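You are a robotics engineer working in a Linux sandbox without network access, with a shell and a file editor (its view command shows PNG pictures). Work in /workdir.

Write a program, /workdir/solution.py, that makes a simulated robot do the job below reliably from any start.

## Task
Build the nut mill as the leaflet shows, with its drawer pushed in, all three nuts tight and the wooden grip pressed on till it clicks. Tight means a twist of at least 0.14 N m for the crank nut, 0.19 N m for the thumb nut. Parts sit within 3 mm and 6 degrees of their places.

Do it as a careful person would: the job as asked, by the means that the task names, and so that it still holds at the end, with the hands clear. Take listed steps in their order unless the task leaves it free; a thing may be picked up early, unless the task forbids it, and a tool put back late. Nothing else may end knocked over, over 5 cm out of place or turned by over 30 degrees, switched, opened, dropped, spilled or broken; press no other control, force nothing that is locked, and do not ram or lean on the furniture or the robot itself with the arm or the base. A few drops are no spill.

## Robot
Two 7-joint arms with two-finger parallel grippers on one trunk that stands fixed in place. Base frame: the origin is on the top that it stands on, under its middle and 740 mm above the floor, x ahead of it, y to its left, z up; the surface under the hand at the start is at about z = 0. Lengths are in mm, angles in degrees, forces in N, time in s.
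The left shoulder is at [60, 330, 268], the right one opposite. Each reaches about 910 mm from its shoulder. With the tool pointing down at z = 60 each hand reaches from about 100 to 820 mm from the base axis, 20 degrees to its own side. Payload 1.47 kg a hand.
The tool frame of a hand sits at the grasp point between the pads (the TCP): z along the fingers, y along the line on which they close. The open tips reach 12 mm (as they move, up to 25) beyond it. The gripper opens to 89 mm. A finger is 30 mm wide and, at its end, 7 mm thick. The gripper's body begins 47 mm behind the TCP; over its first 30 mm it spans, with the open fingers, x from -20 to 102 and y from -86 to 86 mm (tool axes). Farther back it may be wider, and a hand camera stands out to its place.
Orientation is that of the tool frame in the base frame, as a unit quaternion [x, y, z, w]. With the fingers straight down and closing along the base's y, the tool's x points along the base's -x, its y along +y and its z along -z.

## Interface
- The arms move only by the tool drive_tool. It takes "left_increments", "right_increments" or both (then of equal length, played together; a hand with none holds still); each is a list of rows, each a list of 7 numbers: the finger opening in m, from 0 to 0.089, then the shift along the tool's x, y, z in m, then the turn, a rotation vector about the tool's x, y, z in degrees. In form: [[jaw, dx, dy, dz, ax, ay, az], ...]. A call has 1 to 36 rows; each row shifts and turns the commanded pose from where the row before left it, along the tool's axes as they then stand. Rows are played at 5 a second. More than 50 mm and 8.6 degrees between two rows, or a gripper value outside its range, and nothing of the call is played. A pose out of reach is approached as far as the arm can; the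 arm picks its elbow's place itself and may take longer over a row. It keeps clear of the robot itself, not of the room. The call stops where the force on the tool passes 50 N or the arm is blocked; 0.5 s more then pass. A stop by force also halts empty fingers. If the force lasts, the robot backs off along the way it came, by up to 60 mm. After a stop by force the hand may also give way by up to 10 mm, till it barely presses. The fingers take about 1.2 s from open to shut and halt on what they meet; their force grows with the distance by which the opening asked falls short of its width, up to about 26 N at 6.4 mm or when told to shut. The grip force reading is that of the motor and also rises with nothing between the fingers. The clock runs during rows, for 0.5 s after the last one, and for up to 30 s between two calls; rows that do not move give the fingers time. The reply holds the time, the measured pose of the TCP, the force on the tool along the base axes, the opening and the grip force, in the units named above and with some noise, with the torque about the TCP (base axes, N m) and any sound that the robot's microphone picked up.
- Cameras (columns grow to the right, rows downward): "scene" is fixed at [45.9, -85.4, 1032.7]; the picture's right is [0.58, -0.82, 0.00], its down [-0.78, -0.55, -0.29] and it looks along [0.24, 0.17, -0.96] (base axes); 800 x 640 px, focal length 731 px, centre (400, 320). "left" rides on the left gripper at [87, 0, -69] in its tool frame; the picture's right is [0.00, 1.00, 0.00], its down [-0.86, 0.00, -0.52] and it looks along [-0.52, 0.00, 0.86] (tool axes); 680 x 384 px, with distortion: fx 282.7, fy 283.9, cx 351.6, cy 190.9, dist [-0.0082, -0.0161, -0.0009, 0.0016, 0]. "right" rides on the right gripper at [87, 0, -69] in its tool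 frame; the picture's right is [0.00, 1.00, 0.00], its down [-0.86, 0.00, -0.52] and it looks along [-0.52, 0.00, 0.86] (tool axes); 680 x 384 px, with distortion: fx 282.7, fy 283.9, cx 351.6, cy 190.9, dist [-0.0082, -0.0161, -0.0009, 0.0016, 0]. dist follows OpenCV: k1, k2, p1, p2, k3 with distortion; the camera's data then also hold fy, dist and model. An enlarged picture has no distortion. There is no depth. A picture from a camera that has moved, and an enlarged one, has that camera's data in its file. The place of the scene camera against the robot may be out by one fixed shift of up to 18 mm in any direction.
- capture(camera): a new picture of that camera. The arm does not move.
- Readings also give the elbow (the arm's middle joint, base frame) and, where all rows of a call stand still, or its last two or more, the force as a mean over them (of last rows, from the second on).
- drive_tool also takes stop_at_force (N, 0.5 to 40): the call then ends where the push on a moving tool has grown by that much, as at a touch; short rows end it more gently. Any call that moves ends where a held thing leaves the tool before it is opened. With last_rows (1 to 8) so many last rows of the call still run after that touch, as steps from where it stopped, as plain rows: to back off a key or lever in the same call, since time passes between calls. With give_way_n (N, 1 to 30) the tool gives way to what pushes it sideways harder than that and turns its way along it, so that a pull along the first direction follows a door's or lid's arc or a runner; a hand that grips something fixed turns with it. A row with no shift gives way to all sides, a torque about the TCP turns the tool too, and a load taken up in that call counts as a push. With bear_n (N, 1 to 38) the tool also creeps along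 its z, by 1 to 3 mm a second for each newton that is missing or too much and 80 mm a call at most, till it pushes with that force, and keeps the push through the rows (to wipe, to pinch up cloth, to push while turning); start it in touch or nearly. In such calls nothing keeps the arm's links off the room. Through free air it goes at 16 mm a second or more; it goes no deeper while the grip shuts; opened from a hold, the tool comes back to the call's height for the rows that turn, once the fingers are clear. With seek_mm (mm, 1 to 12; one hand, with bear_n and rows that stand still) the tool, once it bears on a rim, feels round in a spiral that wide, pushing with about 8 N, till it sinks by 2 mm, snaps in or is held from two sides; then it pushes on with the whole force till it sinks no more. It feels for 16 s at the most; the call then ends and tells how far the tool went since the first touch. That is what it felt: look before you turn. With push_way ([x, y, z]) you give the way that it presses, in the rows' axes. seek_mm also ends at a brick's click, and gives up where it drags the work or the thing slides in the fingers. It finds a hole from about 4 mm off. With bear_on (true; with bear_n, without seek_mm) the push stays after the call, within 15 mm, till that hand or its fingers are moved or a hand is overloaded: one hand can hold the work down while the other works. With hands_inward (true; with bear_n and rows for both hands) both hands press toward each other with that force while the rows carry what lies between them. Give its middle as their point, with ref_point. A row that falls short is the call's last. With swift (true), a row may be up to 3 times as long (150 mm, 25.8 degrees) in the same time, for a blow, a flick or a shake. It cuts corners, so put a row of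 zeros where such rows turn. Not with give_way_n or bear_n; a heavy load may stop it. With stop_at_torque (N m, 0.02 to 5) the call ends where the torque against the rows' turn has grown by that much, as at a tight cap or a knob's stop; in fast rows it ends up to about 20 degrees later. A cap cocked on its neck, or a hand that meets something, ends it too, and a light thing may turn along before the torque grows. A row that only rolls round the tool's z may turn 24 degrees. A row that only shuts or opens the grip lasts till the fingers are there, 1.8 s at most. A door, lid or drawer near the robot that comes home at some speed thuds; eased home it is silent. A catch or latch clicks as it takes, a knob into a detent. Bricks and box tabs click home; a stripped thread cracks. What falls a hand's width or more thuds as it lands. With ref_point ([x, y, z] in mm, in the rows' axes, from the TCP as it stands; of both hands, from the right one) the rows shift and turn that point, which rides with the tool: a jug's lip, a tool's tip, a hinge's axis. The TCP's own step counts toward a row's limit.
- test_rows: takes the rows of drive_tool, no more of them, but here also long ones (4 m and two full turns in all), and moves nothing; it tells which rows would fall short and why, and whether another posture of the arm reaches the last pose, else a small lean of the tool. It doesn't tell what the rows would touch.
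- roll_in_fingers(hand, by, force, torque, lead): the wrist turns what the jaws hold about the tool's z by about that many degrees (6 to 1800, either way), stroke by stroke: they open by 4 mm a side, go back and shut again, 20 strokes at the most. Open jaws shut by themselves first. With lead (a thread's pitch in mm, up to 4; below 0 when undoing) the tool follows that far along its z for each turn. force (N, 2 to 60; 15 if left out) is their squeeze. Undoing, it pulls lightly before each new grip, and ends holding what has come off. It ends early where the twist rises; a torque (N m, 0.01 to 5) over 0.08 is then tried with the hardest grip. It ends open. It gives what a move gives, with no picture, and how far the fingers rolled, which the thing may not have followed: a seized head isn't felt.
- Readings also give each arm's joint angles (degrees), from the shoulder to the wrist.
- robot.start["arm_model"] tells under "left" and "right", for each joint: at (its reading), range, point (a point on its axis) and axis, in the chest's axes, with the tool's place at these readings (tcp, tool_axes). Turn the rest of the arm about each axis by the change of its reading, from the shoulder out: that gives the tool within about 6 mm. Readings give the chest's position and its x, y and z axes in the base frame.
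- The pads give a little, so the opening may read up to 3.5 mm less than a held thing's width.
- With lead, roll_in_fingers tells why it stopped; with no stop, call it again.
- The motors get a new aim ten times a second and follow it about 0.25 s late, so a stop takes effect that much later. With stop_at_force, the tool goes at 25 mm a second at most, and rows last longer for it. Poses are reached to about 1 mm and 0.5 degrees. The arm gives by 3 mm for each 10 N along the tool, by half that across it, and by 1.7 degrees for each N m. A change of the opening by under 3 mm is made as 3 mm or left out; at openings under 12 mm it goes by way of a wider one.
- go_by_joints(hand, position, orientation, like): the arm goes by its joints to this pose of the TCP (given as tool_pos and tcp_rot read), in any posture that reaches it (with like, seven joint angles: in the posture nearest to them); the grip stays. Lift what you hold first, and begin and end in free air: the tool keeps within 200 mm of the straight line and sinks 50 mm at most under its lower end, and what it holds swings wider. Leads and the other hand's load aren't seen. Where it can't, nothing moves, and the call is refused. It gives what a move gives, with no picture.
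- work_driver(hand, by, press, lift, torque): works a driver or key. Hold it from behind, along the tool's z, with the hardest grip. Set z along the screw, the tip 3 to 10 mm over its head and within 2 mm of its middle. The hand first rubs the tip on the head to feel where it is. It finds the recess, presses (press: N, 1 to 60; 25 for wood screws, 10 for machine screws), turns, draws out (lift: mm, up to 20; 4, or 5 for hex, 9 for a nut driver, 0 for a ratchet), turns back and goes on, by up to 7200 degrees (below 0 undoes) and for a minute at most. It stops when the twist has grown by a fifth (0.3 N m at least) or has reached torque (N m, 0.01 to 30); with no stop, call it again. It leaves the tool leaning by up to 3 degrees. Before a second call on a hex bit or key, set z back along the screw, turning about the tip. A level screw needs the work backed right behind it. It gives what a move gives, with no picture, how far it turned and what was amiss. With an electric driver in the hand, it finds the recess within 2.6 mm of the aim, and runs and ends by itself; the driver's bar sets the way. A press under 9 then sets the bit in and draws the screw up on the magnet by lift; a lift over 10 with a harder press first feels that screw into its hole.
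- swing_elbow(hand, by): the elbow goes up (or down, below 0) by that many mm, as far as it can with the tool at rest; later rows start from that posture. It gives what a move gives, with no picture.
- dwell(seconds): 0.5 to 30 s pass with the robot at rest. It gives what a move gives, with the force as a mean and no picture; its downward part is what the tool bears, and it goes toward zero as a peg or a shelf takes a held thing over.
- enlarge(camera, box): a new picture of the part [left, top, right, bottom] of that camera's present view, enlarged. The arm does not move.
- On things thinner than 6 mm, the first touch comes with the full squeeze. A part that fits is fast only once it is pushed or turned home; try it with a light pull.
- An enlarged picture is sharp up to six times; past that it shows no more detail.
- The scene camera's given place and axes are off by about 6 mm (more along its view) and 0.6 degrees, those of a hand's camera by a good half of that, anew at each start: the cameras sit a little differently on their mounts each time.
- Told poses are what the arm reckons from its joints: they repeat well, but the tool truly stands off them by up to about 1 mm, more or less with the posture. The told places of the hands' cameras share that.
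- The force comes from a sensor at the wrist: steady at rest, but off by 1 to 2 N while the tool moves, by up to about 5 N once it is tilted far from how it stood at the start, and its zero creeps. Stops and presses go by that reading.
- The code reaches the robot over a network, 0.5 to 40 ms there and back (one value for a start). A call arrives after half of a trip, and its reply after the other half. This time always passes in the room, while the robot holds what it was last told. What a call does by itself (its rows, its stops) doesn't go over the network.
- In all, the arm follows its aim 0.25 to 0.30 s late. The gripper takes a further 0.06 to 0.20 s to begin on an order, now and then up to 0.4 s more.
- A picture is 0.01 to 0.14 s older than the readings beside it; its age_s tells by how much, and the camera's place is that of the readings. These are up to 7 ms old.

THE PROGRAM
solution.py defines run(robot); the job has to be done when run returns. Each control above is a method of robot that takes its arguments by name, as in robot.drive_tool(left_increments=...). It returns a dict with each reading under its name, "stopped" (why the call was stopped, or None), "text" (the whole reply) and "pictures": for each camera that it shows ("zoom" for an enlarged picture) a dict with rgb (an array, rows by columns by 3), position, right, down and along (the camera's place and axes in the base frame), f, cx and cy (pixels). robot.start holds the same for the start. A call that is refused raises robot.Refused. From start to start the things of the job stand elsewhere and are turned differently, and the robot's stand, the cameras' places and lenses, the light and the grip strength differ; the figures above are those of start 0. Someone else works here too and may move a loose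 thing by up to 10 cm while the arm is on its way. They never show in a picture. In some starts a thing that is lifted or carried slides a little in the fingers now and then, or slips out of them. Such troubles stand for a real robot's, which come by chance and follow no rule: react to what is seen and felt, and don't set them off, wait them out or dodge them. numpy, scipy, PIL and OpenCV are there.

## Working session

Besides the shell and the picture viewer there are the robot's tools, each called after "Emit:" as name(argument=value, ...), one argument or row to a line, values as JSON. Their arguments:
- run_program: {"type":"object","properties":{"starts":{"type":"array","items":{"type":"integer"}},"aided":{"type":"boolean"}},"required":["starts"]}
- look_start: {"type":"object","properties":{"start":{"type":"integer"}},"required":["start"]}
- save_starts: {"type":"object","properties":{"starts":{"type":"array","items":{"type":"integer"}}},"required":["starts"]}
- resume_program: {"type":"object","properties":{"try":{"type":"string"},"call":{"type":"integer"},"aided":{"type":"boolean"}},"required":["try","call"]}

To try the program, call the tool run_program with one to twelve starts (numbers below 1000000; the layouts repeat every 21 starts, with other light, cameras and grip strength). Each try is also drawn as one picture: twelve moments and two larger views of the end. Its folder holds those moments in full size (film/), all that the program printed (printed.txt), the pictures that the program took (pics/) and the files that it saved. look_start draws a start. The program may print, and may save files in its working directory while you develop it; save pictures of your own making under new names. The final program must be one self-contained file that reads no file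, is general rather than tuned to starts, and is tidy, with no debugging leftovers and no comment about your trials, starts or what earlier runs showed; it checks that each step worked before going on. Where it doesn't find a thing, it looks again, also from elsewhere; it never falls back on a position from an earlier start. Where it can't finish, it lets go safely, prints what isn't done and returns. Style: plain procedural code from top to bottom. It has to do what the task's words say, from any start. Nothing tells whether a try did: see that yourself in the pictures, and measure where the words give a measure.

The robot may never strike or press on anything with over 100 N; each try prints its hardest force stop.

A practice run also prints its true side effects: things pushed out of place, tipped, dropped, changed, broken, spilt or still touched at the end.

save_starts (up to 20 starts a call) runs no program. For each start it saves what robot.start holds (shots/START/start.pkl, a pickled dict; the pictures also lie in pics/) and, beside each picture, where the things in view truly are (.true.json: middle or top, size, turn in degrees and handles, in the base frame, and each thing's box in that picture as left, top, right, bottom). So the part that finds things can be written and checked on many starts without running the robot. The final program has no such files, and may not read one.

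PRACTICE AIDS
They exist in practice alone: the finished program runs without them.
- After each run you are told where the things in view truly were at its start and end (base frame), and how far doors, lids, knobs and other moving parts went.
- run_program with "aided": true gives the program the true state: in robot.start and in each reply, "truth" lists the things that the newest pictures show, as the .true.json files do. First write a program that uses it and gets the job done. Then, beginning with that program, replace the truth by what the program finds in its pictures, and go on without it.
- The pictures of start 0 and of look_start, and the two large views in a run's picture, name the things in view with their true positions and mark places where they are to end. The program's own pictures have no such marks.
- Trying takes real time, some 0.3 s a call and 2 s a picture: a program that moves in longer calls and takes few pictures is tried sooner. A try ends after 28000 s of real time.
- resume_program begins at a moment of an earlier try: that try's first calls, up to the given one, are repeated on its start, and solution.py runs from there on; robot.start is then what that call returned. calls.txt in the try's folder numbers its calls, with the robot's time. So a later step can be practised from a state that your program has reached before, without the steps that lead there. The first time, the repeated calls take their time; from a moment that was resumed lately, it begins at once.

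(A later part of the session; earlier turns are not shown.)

```bash
cd /workdir; wc -l src/*; ls runs | tail -15
```

```text
    11 src/00_head.py
    67 src/10_geometry.py
   142 src/20_shapes.py
   134 src/25_parts.py
   145 src/30_fitting.py
    57 src/35_colours.py
   122 src/40_hands.py
    69 src/43_things.py
   375 src/45_routes.py
   169 src/50_looking.py
   344 src/55_finding.py
   182 src/58_survey.py
   321 src/60_handling.py
   190 src/70_siting.py
   539 src/80_steps.py
  2867 total
056_start95
056_start98
056_start99
057_start170
057_start172
057_start173
057_start174
057_start175
057_start176
057_start178
057_start179
057_start180
057_start181
057_start186
dry
```

```bash
cd /workdir; cat src/45_routes.py
```

```text
# ---------------------------------------------------------------------------------------------
# The arms' postures
# ---------------------------------------------------------------------------------------------

# From shoulder to elbow, wrist and grasp point, each in the axes of its own link.
UPPER_ARM, FOREARM, HAND = np.array([(52.5, 0, 293), (-77.5, 0, 342.5), (-76, 0, 246.8)])
# Balls (x, y, z, radius) that fill the left elbow and forearm, in the forearm's axes.
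BALLS = np.array([(0, 0, 0, 58), (0, 50, 0, 52), (0, 95, 0, 48), (-55, 70, 60, 52), (-77, 20, 130, 52), (-77, 10, 165, 52),
                  (-77, 0, 200, 52), (-77, 0, 235, 58), (-77, 0, 270, 68), (-77, 0, 306, 68), (-77, 0, 342, 68)], float)
ACROSS = np.array([0, 1.0, 0])


def side_of(hand):
    return 1 if hand == 'left' else -1


def other_hand(hand):
    return HANDS[hand == 'left']


def spins(axis, angles):
    return Rotation.from_rotvec(np.outer(angles, axis), degrees=True).as_matrix()


def units(vectors):
    return vectors / np.linalg.norm(vectors, axis=-1, keepdims=True)


def angle_of(sine, cosine):
    return np.degrees(np.arctan2(sine, cosine))


def joints_of(work, hand):
    return np.array(work['readings'][hand + '_joint angles'])


def arm_at(work, hand, postures):
    """The tool's poses and the arm's balls for rows of joint angles."""
    turns = list(map(spins, [-side_of(hand) * UP, ACROSS] * 4, np.transpose(postures)))
    upper = turns[0] @ turns[1] @ turns[2]
    fore = upper @ turns[3]
    wrist = fore @ turns[4] @ turns[5]
    elbows, tools = work['shoulder'][hand] + upper @ UPPER_ARM, np.tile(np.eye(4), (len(upper), 1, 1))
    tools[:, :3, :3], tools[:, :3, 3] = wrist @ turns[6] * (-1, -1, 1), elbows + fore @ FOREARM + wrist @ HAND
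    balls = np.tile(BALLS * (1, side_of(hand), 1, 1), (len(upper), 1, 1))
    balls[..., :3] = elbows[:, None] + balls[..., :3] @ fore.transpose(0, 2, 1)
    return tools, balls


def postures_for(work, hand, pose):
    """Rows of joint angles that take the tool to the pose, and how far each tips the elbow aside."""
    upper_length, fore_length = np.linalg.norm([UPPER_ARM, FOREARM], axis=1)
    out, axes = pose[:3, 3] - work['shoulder'][hand], pose[:3, :3] * (-1, -1, 1)
    roll = wrap(angle_of(*(np.cross(UP, out) @ axes)[:2]) + np.arange(0, 360, 5))
    wrist = axes @ spins(UP, -roll)
    way = out - wrist @ HAND
    span = np.linalg.norm(way, axis=1)
    able = (span > 100) & (span < upper_length + fore_length - 12)
    span, way = span.clip(100, upper_length + fore_length - 12), units(way)
    at_wrist = np.arccos((span ** 2 + fore_length ** 2 - upper_length ** 2) / (2 * span * fore_length))
    at_shoulder = np.arccos((span ** 2 + upper_length ** 2 - fore_length ** 2) / (2 * span * upper_length))
    dip = at_wrist - np.arctan(FOREARM[0] / FOREARM[2])
    bend = np.degrees(dip + at_shoulder + np.arctan(UPPER_ARM[0] / UPPER_ARM[2]))
    # The elbow has to stand so that the forearm is square to the wrist's hinge.
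    top = units(UP - way[:, 2:] * way)
    aside = np.cross(top, way)
    along, above, beside = ((wrist[:, :, 1] * axis).sum(1) for axis in (way, top, aside))
    cosine = along / np.tan(dip) / np.hypot(above, beside)
    swivel = np.arctan2(beside, above) - np.sign(beside) * np.arccos(cosine.clip(-1, 1))
    raised = np.cos(swivel)[:, None] * top + np.sin(swivel)[:, None] * aside
    hinge, forward = np.cross(raised, way), np.cos(dip)[:, None] * way - np.sin(dip)[:, None] * raised
    fore = np.stack([np.cross(hinge, forward), hinge, forward], -1)
    upper, last = fore @ spins(ACROSS, -bend), fore.transpose(0, 2, 1) @ wrist
    ahead = np.where(upper[:, 2, 0] > 0, -1, 1)
    postures = np.c_[angle_of(ahead * upper[:, 1, 2], ahead * upper[:, 0, 2]),
                     ahead * np.degrees(np.arccos(upper[:, 2, 2].clip(-1, 1))),
                     angle_of(ahead * upper[:, 2, 1], -ahead * upper[:, 2, 0]), bend,
                     angle_of(-last[:, 0, 1], last[:, 1, 1]), angle_of(-last[:, 2, 0], last[:, 2, 2]), roll]
    postures[:, ::2] *= -side_of(hand)
    able &= np.abs(cosine) < 1
    return postures[able], np.degrees(swivel[able])


def wall_room(work, low, high):
    """How far boxes with those corners stay from the walls."""
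    (_, right), (back, left) = work['table']
    return np.minimum.reduce([back - high[..., 0], left - high[..., 1], low[..., 1] - right])


def arm_room(work, balls):
    """For each posture, how far its balls stay from the walls and the mast; they may come nearer to the table."""
    centres, radii = balls[..., :3], balls[..., 3:]
    mast = np.linalg.norm(centres[..., :2], axis=-1) - radii[..., 0] - 55
    return np.minimum.reduce([wall_room(work, centres - radii, centres + radii), mast, 4 * (centres - radii)[..., 2] - 16]).min(1)


def good_postures(work, hand, pose, like=None):
    """The joint angles that will do for the pose, each with its strain, the best first."""
    postures, swivel = postures_for(work, hand, pose)
    if not len(postures):
        return []
    low, high = work['ranges'][hand].T
    slack, room = np.minimum(postures - low, high - postures).min(1), arm_room(work, arm_at(work, hand, postures)[1])
    strain = ((swivel / 25) ** 2 + (postures[:, 2] / 70) ** 2 + (postures[:, 4] / 100) ** 2 + (postures[:, 6] / 130) ** 4
              + ((postures[:, 3] - 169) / 4.5).clip(0) ** 2 + (1 - slack / 15).clip(0) ** 2 + (1.6 - room / 55).clip(0) ** 2)
    able = (slack > 3) & (room > 8) & (np.abs(swivel) < 60) & (np.abs(postures[:, 4]) < 100)
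    order = np.argsort(strain if like is None else strain + (((postures - like) / 20) ** 2).sum(1))
    return [(postures[i], strain[i]) for i in order if able[i]]


def best_posture(work, hand, pose, like=None):
    return next(iter(good_postures(work, hand, pose, like)), (None, np.inf))


def followed(work, hand, joints, poses):
    """The postures that the arm takes, from the given one on, when its tool is led through the poses."""
    postures, starts = [joints], [arm_at(work, hand, [joints])[0][0], *poses]
    for start, end in zip(starts, poses):
        for step in between(start, end, 25, 12):
            tools = np.vstack([arm_at(work, hand, joints + np.eye(8, 7, -1) / 100)[0], [step]])
            changes = np.c_[tools[1:, :3, 3] - tools[0, :3, 3], spin_of(tools[1:, :3, :3] @ tools[0, :3, :3].T)]
            joints = joints + np.linalg.pinv(changes[:7].T) @ changes[7] / 100
        postures.append(joints)
    return np.array(postures)


def wall_gaps(work, hand, joints, poses):
    """The room that the arm has in the given posture and at each of the poses that it is led through."""
    return arm_room(work, arm_at(work, hand, followed(work, hand, joints, poses))[1])


# ---------------------------------------------------------------------------------------------
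# Room to move
# ---------------------------------------------------------------------------------------------

ROOMY = 25
# About how far the hand goes for a degree of each joint.
LEVERS = np.array([8, 6, 4, 5, 4, 4, 1.5])


def around(cloud, place, reach):
    return cloud[(np.abs(cloud[:, 0] - place[0]) < reach) & (np.abs(cloud[:, 1] - place[1]) < reach)]


def room_round(form, pose, cloud):
    """How far the shape is from the cloud, up to ROOMY."""
    (low, high), (x, y, z, doubt) = extent(form, pose), cloud.T
    reach = doubt + ROOMY
    near = cloud[(z + reach > low[2]) & (x + reach > low[0]) & (x - reach < high[0]) & (y + reach > low[1]) & (y - reach < high[1])]
    points, reach = carry(inverse(pose), near[:, :3]), near[:, 3:] + ROOMY
    inside = ((points + reach > form['low']) & (points - reach < form['high'])).all(1)
    return np.min(distance_to(form, points[inside]) - near[inside, 3], initial=ROOMY)


def hand_room(work, pose, opening, cloud, load=None):
    """How far a hand and its load (a shape and its pose in the tool) stay from cloud, walls and table."""
    form = hand_shape(opening)
    low, high = extent(form, pose)
    room = min(room_round(form, pose, cloud), 6 * low[2], wall_room(work, low, high) - 5)
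    return min(room, room_round(load[0], pose @ load[1], cloud)) if load else room


def forearm_room(work, hand, balls, cloud):
    """How far the balls of one posture stay from the cloud, the arm's own base left aside and the elbow's play allowed for."""
    tall = cloud[cloud[:, 2] + cloud[:, 3] > (balls[:, 2] - balls[:, 3]).min() - ROOMY]
    tall = tall[np.linalg.norm(tall[:, :2] - work['shoulder'][hand][:2], axis=1) > 70]
    gaps = cdist(balls[:, :3], tall[:, :3]) - balls[:, 3:] - tall[:, 3] - 8
    return min(np.min(gaps, initial=ROOMY), arm_room(work, balls[None])[0])


def shoulder_balls(work, hand, joints):
    across = spin(-side_of(hand) * joints[0] * UP) @ ACROSS
    return np.c_[work['shoulder'][hand] + np.outer((-60, 0, 60), across), np.full(3, 62)]


def upper_arm(work, hand):
    """Balls (x, y, z, radius) that fill an arm from its shoulder to its elbow, as it stands."""
    return np.linspace((*work['shoulder'][hand], 110), (*work['readings'][hand + '_elbow'], 68), 4)


def awkwardness(work, hand, pose, opening, cloud, height=0, load=None):
    """How ill a pose suits the hand, coming down to it from that height; infinite if it won't do."""
    joints, strain = best_posture(work, hand, pose)
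    if np.isinf(strain):
        return np.inf
    room = forearm_room(work, hand, arm_at(work, hand, [joints])[1][0], cloud)
    cloud = np.vstack([around(cloud, pose[:3, 3], 400), shoulder_balls(work, hand, joints), upper_arm(work, other_hand(hand))])
    for shift in np.outer(spread(0, height, 18), way_out(work, pose)):
        room = min(room, hand_room(work, shifted(pose, shift), opening, cloud, load))
        if room < 1:
            return np.inf
    return 12 / room + strain


def fits(work, hand, pose, opening, cloud, height=0, load=None):
    return np.isfinite(awkwardness(work, hand, pose, opening, cloud, height, load))


def ranked(options, cost):
    """The options of finite cost, the cheapest first."""
    costs = [cost(option) for option in options]
    return [options[i] for i in np.argsort(costs, kind='stable') if np.isfinite(costs[i])]


def load_of(work, hand):
    name = held_by(work, hand)
    return name and (shape_of(name), work['things'][name]['in hand'])


def arm_cloud(work, hand):
    """Points (x, y, z, radius) that stand for an arm and its hand as they are."""
    balls = arm_at(work, hand, [joints_of(work, hand)])[1][0]
    skin = carry(tool_pose(work, hand), surface(hand_shape(opening_of(work, hand)))[::3])
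    return np.vstack([upper_arm(work, hand), balls + (0, 0, 0, 10), np.c_[skin, np.full(len(skin), 3)]])


def base_cloud(work, hand):
    """Points on an arm's base, with the berth that the robot gives it in moves by joints."""
    return np.vstack([cloud_of('arm base', flat_pose(*work['shoulder'][hand][:2])), guard_of(work, hand)]) + (0, 0, 0, 9)


def stand_off(work, hand, goal):
    """The goal, or a pose beside it if it is too near to an arm's base for a move by joints."""
    nearer = HANDS[int(goal[1, 3] < 0)]
    lack = 8 - room_round(hand_shape(work['jaw'][hand]), goal, base_cloud(work, nearer))
    return shifted(goal, 1.2 * lack * units((goal[:3, 3] - work['shoulder'][nearer]) * (1, 1, 0))) if lack > 0 else goal


def plain_routes(work, hand, first, last):
    """Lists of postures that lead from one posture to another: straight, and ever higher up, across and down."""
    start, goal = arm_at(work, hand, [first, last])[0]

    def raised(pose, joints, height):
        return [best_posture(work, hand, shifted(pose, (height - pose[2, 3]) * UP), joints)[0]] if height > pose[2, 3] + 5 else []

    lower, higher = sorted((start[2, 3], goal[2, 3]))
    if gap_between(start, goal) < 70 or lower > 160:
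        yield [first, last]
    halves = [([first, *raised(start, first, height)], [*raised(goal, last, height), last])
              for height in (max(higher, 160), max(higher, 160) + 40, 250, 290, 330)]
    halves = [(up, down) for up, down in halves if all(joints is not None for joints in up + down)]
    yield from (up + down for up, down in halves)
    # To get past the mast, the arm swings round its first joint alone, in the shape that it has at either end.
    for up, down in halves:
        yield from (up + [np.append(swung[0], shaped[1:])] + down for swung, shaped in ((up[-1], down[0]), (down[0], up[-1])))


def winding_route(work, hand, first, last, is_open):
    """Feels for a route from both of its ends, straight up at first and then at random, till the two meet."""
    trees, dice = ([[first]], [[last]]), np.random.default_rng(0)
    for turn in range(360):
        near, far = trees[::(-1) ** turn]
        branch = near[-1] if turn < 12 else near[dice.integers(len(near))]
        pose = arm_at(work, hand, branch[-1:])[0][0]
        x, y, z, yaw = (0, 0, 30, 0) if turn < 12 else dice.uniform((-150, -150, -20, -70), (150, 150, 120, 70)) * dice.uniform(0.2, 1)
        pose = pose_at(pose[:3, 3] + (x, y, z), spin((0, 0, yaw)) @ pose[:3, :3])
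        joints = best_posture(work, hand, pose, branch[-1])[0] if pose[2, 3] < 380 else None
        if joints is not None and is_open([branch[-1], joints]):
            near.append([*branch, joints])
            other = min(far, key=lambda route: np.abs(route[-1] - joints) @ LEVERS)
            if is_open([joints, other[-1]]):
                return (near[-1] + other[::-1])[::(-1) ** turn]
    return None


def stops_on(work, hand, leg):
    """Postures along a leg, so close that the robot keeps to it; in one move it won't lower its wrist far under the tool."""
    postures = np.linspace(*leg, 61)
    tools, balls = arm_at(work, hand, postures)
    hang = (tools[:, 2, 3] - balls[:, -1, 2]).clip(-25)
    way = np.cumsum(np.maximum(np.abs(np.diff(postures, axis=0)) @ LEVERS / 650, np.diff(hang) / 35))
    return postures[np.searchsorted(way, np.linspace(0, way[-1], int(way[-1]) + 2)[1:]) + 1]


def find_route(work, hand, goal, onward):
    """Postures that lead through free air from the present one to the goal, and let the tool go onward; or None."""
    load, first = load_of(work, hand), joints_of(work, hand)
    cloud = np.vstack([obstacles(work), arm_cloud(work, other_hand(hand)), *(base_cloud(work, arm) for arm in HANDS)])
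    opening = max(opening_of(work, hand), work['jaw'][hand])
    postures = good_postures(work, hand, goal, best_posture(work, hand, onward[0])[0] if len(onward) else None)
    last = next((joints for joints, _ in postures[:8] if wall_gaps(work, hand, joints, onward).min() > 8), None)

    def room(pose, balls):
        return min(hand_room(work, pose, opening, cloud, load), forearm_room(work, hand, balls, cloud))

    def free(pose, balls):
        """Away from the route's ends, the hand has to stay high and keep more room."""
        height = min(end[2, 3] - 15 + max(gap_between(pose, end) - 50, 0) for end, _ in ends)
        need = min(min(gap - 1, 6) + gap_between(pose, end) / 10 for end, gap in ends)
        return pose[2, 3] > min(height, 125) and room(pose, balls) >= min(need, 12)

    def is_open(route):
        steps = [np.linspace(a, b, int(np.abs(b - a) @ LEVERS / 22) + 2)[1:] for a, b in zip(route, route[1:])]
        poses, balls = arm_at(work, hand, np.vstack(steps))
        return all(map(free, poses[3::6], balls[3::6])) and all(map(free, poses, balls))

    if last is None:
        return None
    ends = [(pose, room(pose, balls)) for pose, balls in zip(*arm_at(work, hand, [first, last]))]
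    if ends[1][1] < -3:
        return None
    return next(filter(is_open, plain_routes(work, hand, first, last)), None) or winding_route(work, hand, first, last, is_open)


def take_posture(work, hand, joints):
    """Moves the arm's joints to those angles; tells whether the robot did just that."""
    (pose,), balls = arm_at(work, hand, [joints])
    try:
        reply = call(work, 'go_by_joints', hand=hand, position=pose[:3, 3].tolist(), like=joints.tolist(),
                     orientation=Rotation.from_matrix(pose[:3, :3]).as_quat().tolist())
    except work['robot'].Refused as refusal:
        log('   refused', hand, P(pose), joints_of(work, hand), joints, str(refusal)[:40])
        return False
    if reply['stopped']:
        raise RuntimeError(f'the {hand} hand was {reply["stopped"]}')
    astray = np.abs(arm_at(work, hand, [joints_of(work, hand)])[1] - balls).max()
    if astray > 12: log('   astray %.0f' % astray, hand, P(pose), joints, joints_of(work, hand))
    return astray < 60


def take_route(work, hand, route):
    """Moves the arm through the postures; tells whether the robot would go all the way."""
    return all(take_posture(work, hand, joints) for leg in zip(route, route[1:]) for joints in stops_on(work, hand, leg))


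def edge_away(work, hand):
    """Moves the tool a little away from the robot's own body, backward or up, as room and the robot allow."""
    pose, cloud = tool_pose(work, hand), obstacles(work)
    ways = (pose[:3, 3] - np.array([*work['shoulder'].values(), UP])) * (1, 1, 0)
    out = units((ways / np.linalg.norm(ways, axis=1, keepdims=True) ** 3).sum(0))
    goals = [shifted(pose, 30 * way) for way in (out + UP * (pose[2, 3] < 220), out, -pose[:3, 2])]
    goals = [goal for goal in goals if hand_room(work, goal, opening_of(work, hand), cloud, load_of(work, hand)) > 5]
    for goal in [*goals, shifted(pose, 30 * UP)]:
        if push_to(work, hand, goal, 10) < 15:
            return


def travel(work, hand, goal, onward=()):
    """Takes the hand to the goal if there is a way; tells whether it is there and can go on through the onward poses."""
    stop = stand_off(work, hand, goal)
    for last_try in (False, True):
        start, route = tool_pose(work, hand), find_route(work, hand, stop, onward)
        if route is None:
            log('   no route', hand, P(goal))
            cramped = not good_postures(work, hand, start)
        elif take_route(work, hand, route):
            break
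        else:
            cramped = start[2, 3] < 200 and np.abs(joints_of(work, hand) - route[0]).max() < 1
        if last_try or not cramped:
            return False
        edge_away(work, hand)
    if not held_by(work, hand) and abs(opening_of(work, hand) - work['jaw'][hand]) > 2:
        set_jaw(work, hand, work['jaw'][hand])
    if stop is not goal:
        go_straight(work, hand, goal, 6)
    rows = rows_through(work, hand, onward)
    return not rows or 'every row is in reach' in call(work, 'test_rows', **{hand + '_increments': rows})['text']


def station(hand, x, y, heading, pitch):
    """A tool pose high over the table for the left hand, or its mirror image for the right one."""
    return pose_at((x, side_of(hand) * y, 300), tool_axes(side_of(hand) * heading, pitch))


def park(work, hand):
    """Takes the hand up and out of the other one's way."""
    for _ in range(4):
        for x, y, heading in ((320, 560, 40), (390, 330, 0), (350, 300, 0)):
            goal = station(hand, x, y, heading, 0)
            miss = inverse(tool_pose(work, hand)) @ goal
            if np.linalg.norm(miss[:3, 3]) < 5 and np.linalg.norm(spin_of(miss[:3, :3])) < 5 or travel(work, hand, goal):
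                return
        edge_away(work, hand)
    raise RuntimeError(f'there is no way back for the {hand} hand')
```

```bash
cd /workdir; cat dev/l.sh; grep -n -i "mishap\|no place\|not where\|does not get" runs/057_start175/printed.txt | head -20; wc -l runs/057_start175/printed.txt
```

```text
#!/bin/bash
# l.sh RUN 'start pattern' lines [width]
grep -v '^ *File\|~~\|\^\^\|no route\|refused\|CHECKPOINT' /workdir/runs/$1/log.txt | grep -m1 -A$3 "$2" | cut -c1-${4:-170}
1:At 123 s: there is no place to work on the mill.
2:At 285 s: there is no place to work on the mill.
3:At 674 s: the body is not where it was.
4:At 893 s: the shaft does not get down to the table.
6 runs/057_start175/printed.txt
```

```bash
cd /workdir; cat src/70_siting.py
```

```text
# ---------------------------------------------------------------------------------------------
# Giving the mill room: it is dragged by its posts till every step can be done on it
# ---------------------------------------------------------------------------------------------

PLINTH = block(-80, 80, -65, 65, 0, 6)
RUNWAY = block(-47, 47, -178, -65, 0, 6)
DRAWER_WAY = (flat_pose(0, -114, 12.5), flat_pose(0, -59, 12.5))
TRAIL = 120
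# How the fingers go round the crank's pin, and over and under its grip: height, pitch, rolls, how far
# the grasp point stays before the pin, how far the hand may point aside from its arm, and opening.
FORKS = {'pin': (189.5, 80, (0,), 6, 55, 26), 'grip': (181.5, 90, (-90, 90), 13, 100, 66)}


def drag_outcome(side, vector):
    """How the mill moves, in its own axes, when a post is dragged: it trails like a cart."""
    post, back, poses = np.array([side * POST_X, 0.0, 0]), np.array([-side, 0.0, 0]), []
    for _ in range(10):
        trailing, post = post + TRAIL * back, post + vector / 10
        back = (trailing - post) / np.linalg.norm(trailing - post)
        poses.append(flat_pose(*(post + POST_X * back)[:2], 0, bearing(-side * back)))
    return poses[4::5]


DRAGS = [(side, vector, drag_outcome(side, vector)) for side in (-1, 1) for angle in (0, 45, -45, 100, -100)
         for vector in [spin((0, 0, angle)) @ (side * 45, 0, 0)]]


def border_of(area):
    return frame(area['low'][0], area['high'][0], area['low'][1], area['high'][1], 0)[::4, :3]


def pushing_poses(y):
    """Tool poses, in the mill's axes, with the edge of the shut fingers toward the drawer's knob."""
    return [holding_pose((0, y, 21), 0, heading, 0) for heading in (90, 270)]


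def forking_hand(work, part):
    """The helper holds the pin while the builder turns the nut; the builder squeezes the grip."""
    return work['builder'] if part == 'grip' else other_hand(work['builder'])


def forks(work, part, crank, cloud):
    """The poses, each after its cost, in which the fingers stand on both sides of that part of the crank."""
    hand, pin, (z, pitch, rolls, back, leeway, opening) = forking_hand(work, part), carry(crank, (CRANK_THROW, 0, 0)), FORKS[part]
    shoulder, options = work['shoulder'][hand], []
    for aside, roll in product((0, -15, 15, -30, 30), rolls):
        heading = yaw_of(crank) + 180 + aside
        if abs(wrap(heading - bearing(pin - shoulder))) < leeway:
            pose = pose_at((*pin[:2], z), tool_axes(heading, pitch)) @ flat_pose(0, 0, -back, roll)
            folded = max(240 - np.linalg.norm((carry(pose, (0, 0, -300)) - shoulder)[:2]), 0)
            cost = max(awkwardness(work, hand, pose @ pose_at((0, 0, out)), opening, cloud) for out in (0, -50))
            options.append((cost + folded / 40 + abs(aside) / 40, pose))
    return ranked(options, lambda option: option[0])


def fork_cost(work, part, crank, cloud):
    return min((cost for cost, _ in forks(work, part, crank, cloud)), default=np.inf)


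def drawer_hold_suits(work, mill, hold, cloud):
    return all(fits(work, work['builder'], mill @ pose @ hold, gape_for('drawer', hold), cloud, 50) for pose in DRAWER_WAY)


def hands_can_work(work, mill, cloud):
    """Whether the hands have the room and the reach for the drawer and the nuts with the mill at that pose."""
    hand = work['builder']
    nuts = [[mill @ holding_pose((x, 0, 138), 26, heading, 0) for heading in range(0, 360, 45)] for x in (-POST_X, POST_X)]
    return (any(drawer_hold_suits(work, mill, hold, cloud) for hold in upright_holds('drawer', 0))
            and any(fits(work, hand, mill @ pose, 0, cloud, 50) for pose in pushing_poses(-140))
            and all(hand_room(work, pose, 35, cloud) > 4 for poses in nuts for pose in poses)
            and all(any(awkwardness(work, hand, pose, 35, cloud) < 4 for pose in poses) for poses in nuts)
            and any(fork_cost(work, 'pin', mill @ turned((0, 0, yaw)), cloud) < 5 for yaw in range(0, 360, 30)))


def plan_drags(work):
    """The fewest drags that give the mill room, as a list of indices into DRAGS."""
    loose = loose_parts(work)
    cloud = obstacles(work, ['body', *loose])
    low, middle, high = (gap_map(work, cloud[cloud[:, 2] >= z]) for z in (0, 125, 210))
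    centres = np.array([middle_of(shape_of(name), pose_of(work, name)) for name in loose])
    sizes = np.array([np.linalg.norm((shape_of(name)['high'] - shape_of(name)['low'])[:2]) / 2.4 for name in loose])
    posts = np.array([(-POST_X, 0, 0), (POST_X, 0, 0)])

    def spots(mills, points):
        return np.einsum('nij,kj->nki', mills[:, :3, :3], points) + mills[:, None, :3, 3]

    def gap(grid, mills, points):
        return grid[cell_of(work, spots(mills, points))].min(1)

    def reach(mills, hand, points):
        return np.linalg.norm((spots(mills, points) - work['shoulder'][hand])[..., :2], axis=-1)

    def swept(mills, area):
        local = np.einsum('nji,nkj->nki', mills[:, :2, :2], centres[:, :2] - mills[:, None, :2, 3])
        beyond = np.maximum(area['low'][:2] - local, local - area['high'][:2])
        return np.linalg.norm(beyond.clip(0), axis=-1) < sizes + 15

    def roomy(mills, spare):
        near = reach(mills, work['builder'], posts)
        return ((gap(low, mills, border_of(RUNWAY)) > 4 + spare) & (gap(high, mills, posts) > 116 + spare)
                & (near.min(1) > 255 + spare) & (near.max(1) < 610 - spare)
                & (reach(mills, other_hand(work['builder']), posts).mean(1) < 940 - spare))

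    mills, plans, cleared = pose_of(work, 'body')[None], [[]], np.zeros((1, len(loose)), bool)
    best, least, seen = None, np.inf, set()
    while len(mills) and len(plans[0]) < min(least, 12):
        costs = len(plans[0]) + 1.5 * (cleared | swept(mills, RUNWAY)).sum(1) * bool(plans[0])
        costs[~roomy(mills, 14 if plans[0] else 0)] = np.inf
        for i in np.argsort(costs)[:12]:
            if costs[i] < least and hands_can_work(work, mills[i], cloud):
                best, least = plans[i], costs[i]
        onward, room = [], np.minimum(gap(low, mills, border_of(PLINTH)) - 1, 16)
        for number, (side, _, (half, whole)) in enumerate(DRAGS):
            post, ends = posts[[(side + 1) // 2]], mills @ whole
            able = (gap(low, mills @ half, border_of(PLINTH)) >= room) & (gap(low, ends, border_of(PLINTH)) >= room)
            for at in (mills, ends):
                able &= (gap(middle, at, post) > 55) & (np.abs(reach(at, work['builder'], post)[:, 0] - 440) < 240)
            more = cleared | swept(mills @ half, PLINTH) | swept(ends, PLINTH)
            onward += [(more[i].sum(), ends[i], plans[i] + [number], more[i]) for i in np.flatnonzero(able)]
        fresh = []
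        for _, mill, plan, more in sorted(onward, key=lambda option: option[0]):
            key = (round(mill[0, 3] / 18), round(mill[1, 3] / 18), round(yaw_of(mill) / 12))
            if key not in seen:
                seen.add(key)
                fresh.append((mill, plan, more))
        mills, plans, cleared = np.array([f[0] for f in fresh]), [f[1] for f in fresh], np.array([f[2] for f in fresh])
    if best is None:
        raise RuntimeError('there is no place to work on the mill')
    return best


def drag(work, side, vector):
    hand, mill = work['builder'], pose_of(work, 'body')
    cloud, others, way = obstacles(work), obstacles(work, ['body']), mill[:3, :3] @ vector
    holds = [holding_pose((side * POST_X, 0, 80), 8, bearing(vector) + heading, 0) for heading in ANY_WAY]

    def cost(hold):
        return (awkwardness(work, hand, mill @ hold, 22, cloud, 80) + awkwardness(work, hand, shifted(mill @ hold, way), 22, others, 80)
                + 3 * abs(hold[:3, 0] @ vector) / np.linalg.norm(vector))

    work['jaw'][hand] = 22
    for hold in ranked(holds, cost)[:5]:
        if travel(work, hand, shifted(mill @ hold, 85 * UP), [mill @ hold, shifted(mill @ hold, way)]):
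            break
    else:
        raise RuntimeError('the post cannot be reached')
    expect(work, hand, 'body', 6, 5)
    mill = pose_of(work, 'body')
    settle(work, hand, shifted(mill @ hold, 70 * UP), 0.5)
    if push_to(work, hand, mill @ hold, 6) > 3:
        raise RuntimeError('something is in the way of the fingers at the post')
    set_jaw(work, hand, 0)
    short = push_to(work, hand, shifted(mill @ hold, way), 25)
    show(work, hand, 'dragged %.1f' % short)
    set_jaw(work, hand, 22)
    rise(work, hand, 100)
    note_pose(work, 'body', mill @ drag_outcome(side, vector * (1 - short / np.linalg.norm(vector)))[-1], 5)
    expect(work, hand, 'body', 18, 15)
    if short > 32:
        # Whatever holds the mill back counts as an obstacle ahead of it.
        ahead = border_of(PLINTH) + 12 * units(vector)
        ahead = carry(pose_of(work, 'body'), ahead[distance_to(shape([PLINTH]), ahead) > 7])
        work['clutter'] = np.vstack([work['clutter'], np.c_[ahead, np.zeros(len(ahead))]])


def in_the_way(work, area, margin):
    """The loose parts within the margin of some points of the table."""
    gaps = gap_map(work, area)
    return [name for name in loose_parts(work)
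            if gaps[cell_of(work, carry(pose_of(work, name), surface(shape_of(name))))].min() < margin]


def site_mill(work):
    """Drags the mill to where it has room, and clears the drawer's way into it."""
    for _ in range(40):
        plan, mills = plan_drags(work), [pose_of(work, 'body')]
        for number in plan:
            mills += [mills[-1] @ pose for pose in DRAGS[number][2]]
        area = np.vstack([carry(mill, surface(shape([PLINTH]))) for mill in mills[1:]] + [carry(mills[-1], surface(shape([RUNWAY])))])
        work['kept free'] = np.c_[area, np.zeros(len(area))]
        blockers = [name for name in in_the_way(work, area, 14 if plan else 6) if plan or name != 'drawer']
        log('   plan', plan, 'to', P(mills[-1]), 'blockers', blockers)
        if blockers:
            move_aside(work, blockers[0])
        elif plan:
            park(work, other_hand(work['builder']))
            drag(work, *DRAGS[plan[0]][:2])
        else:
            return
    raise RuntimeError('the mill does not get to where it has room')
```

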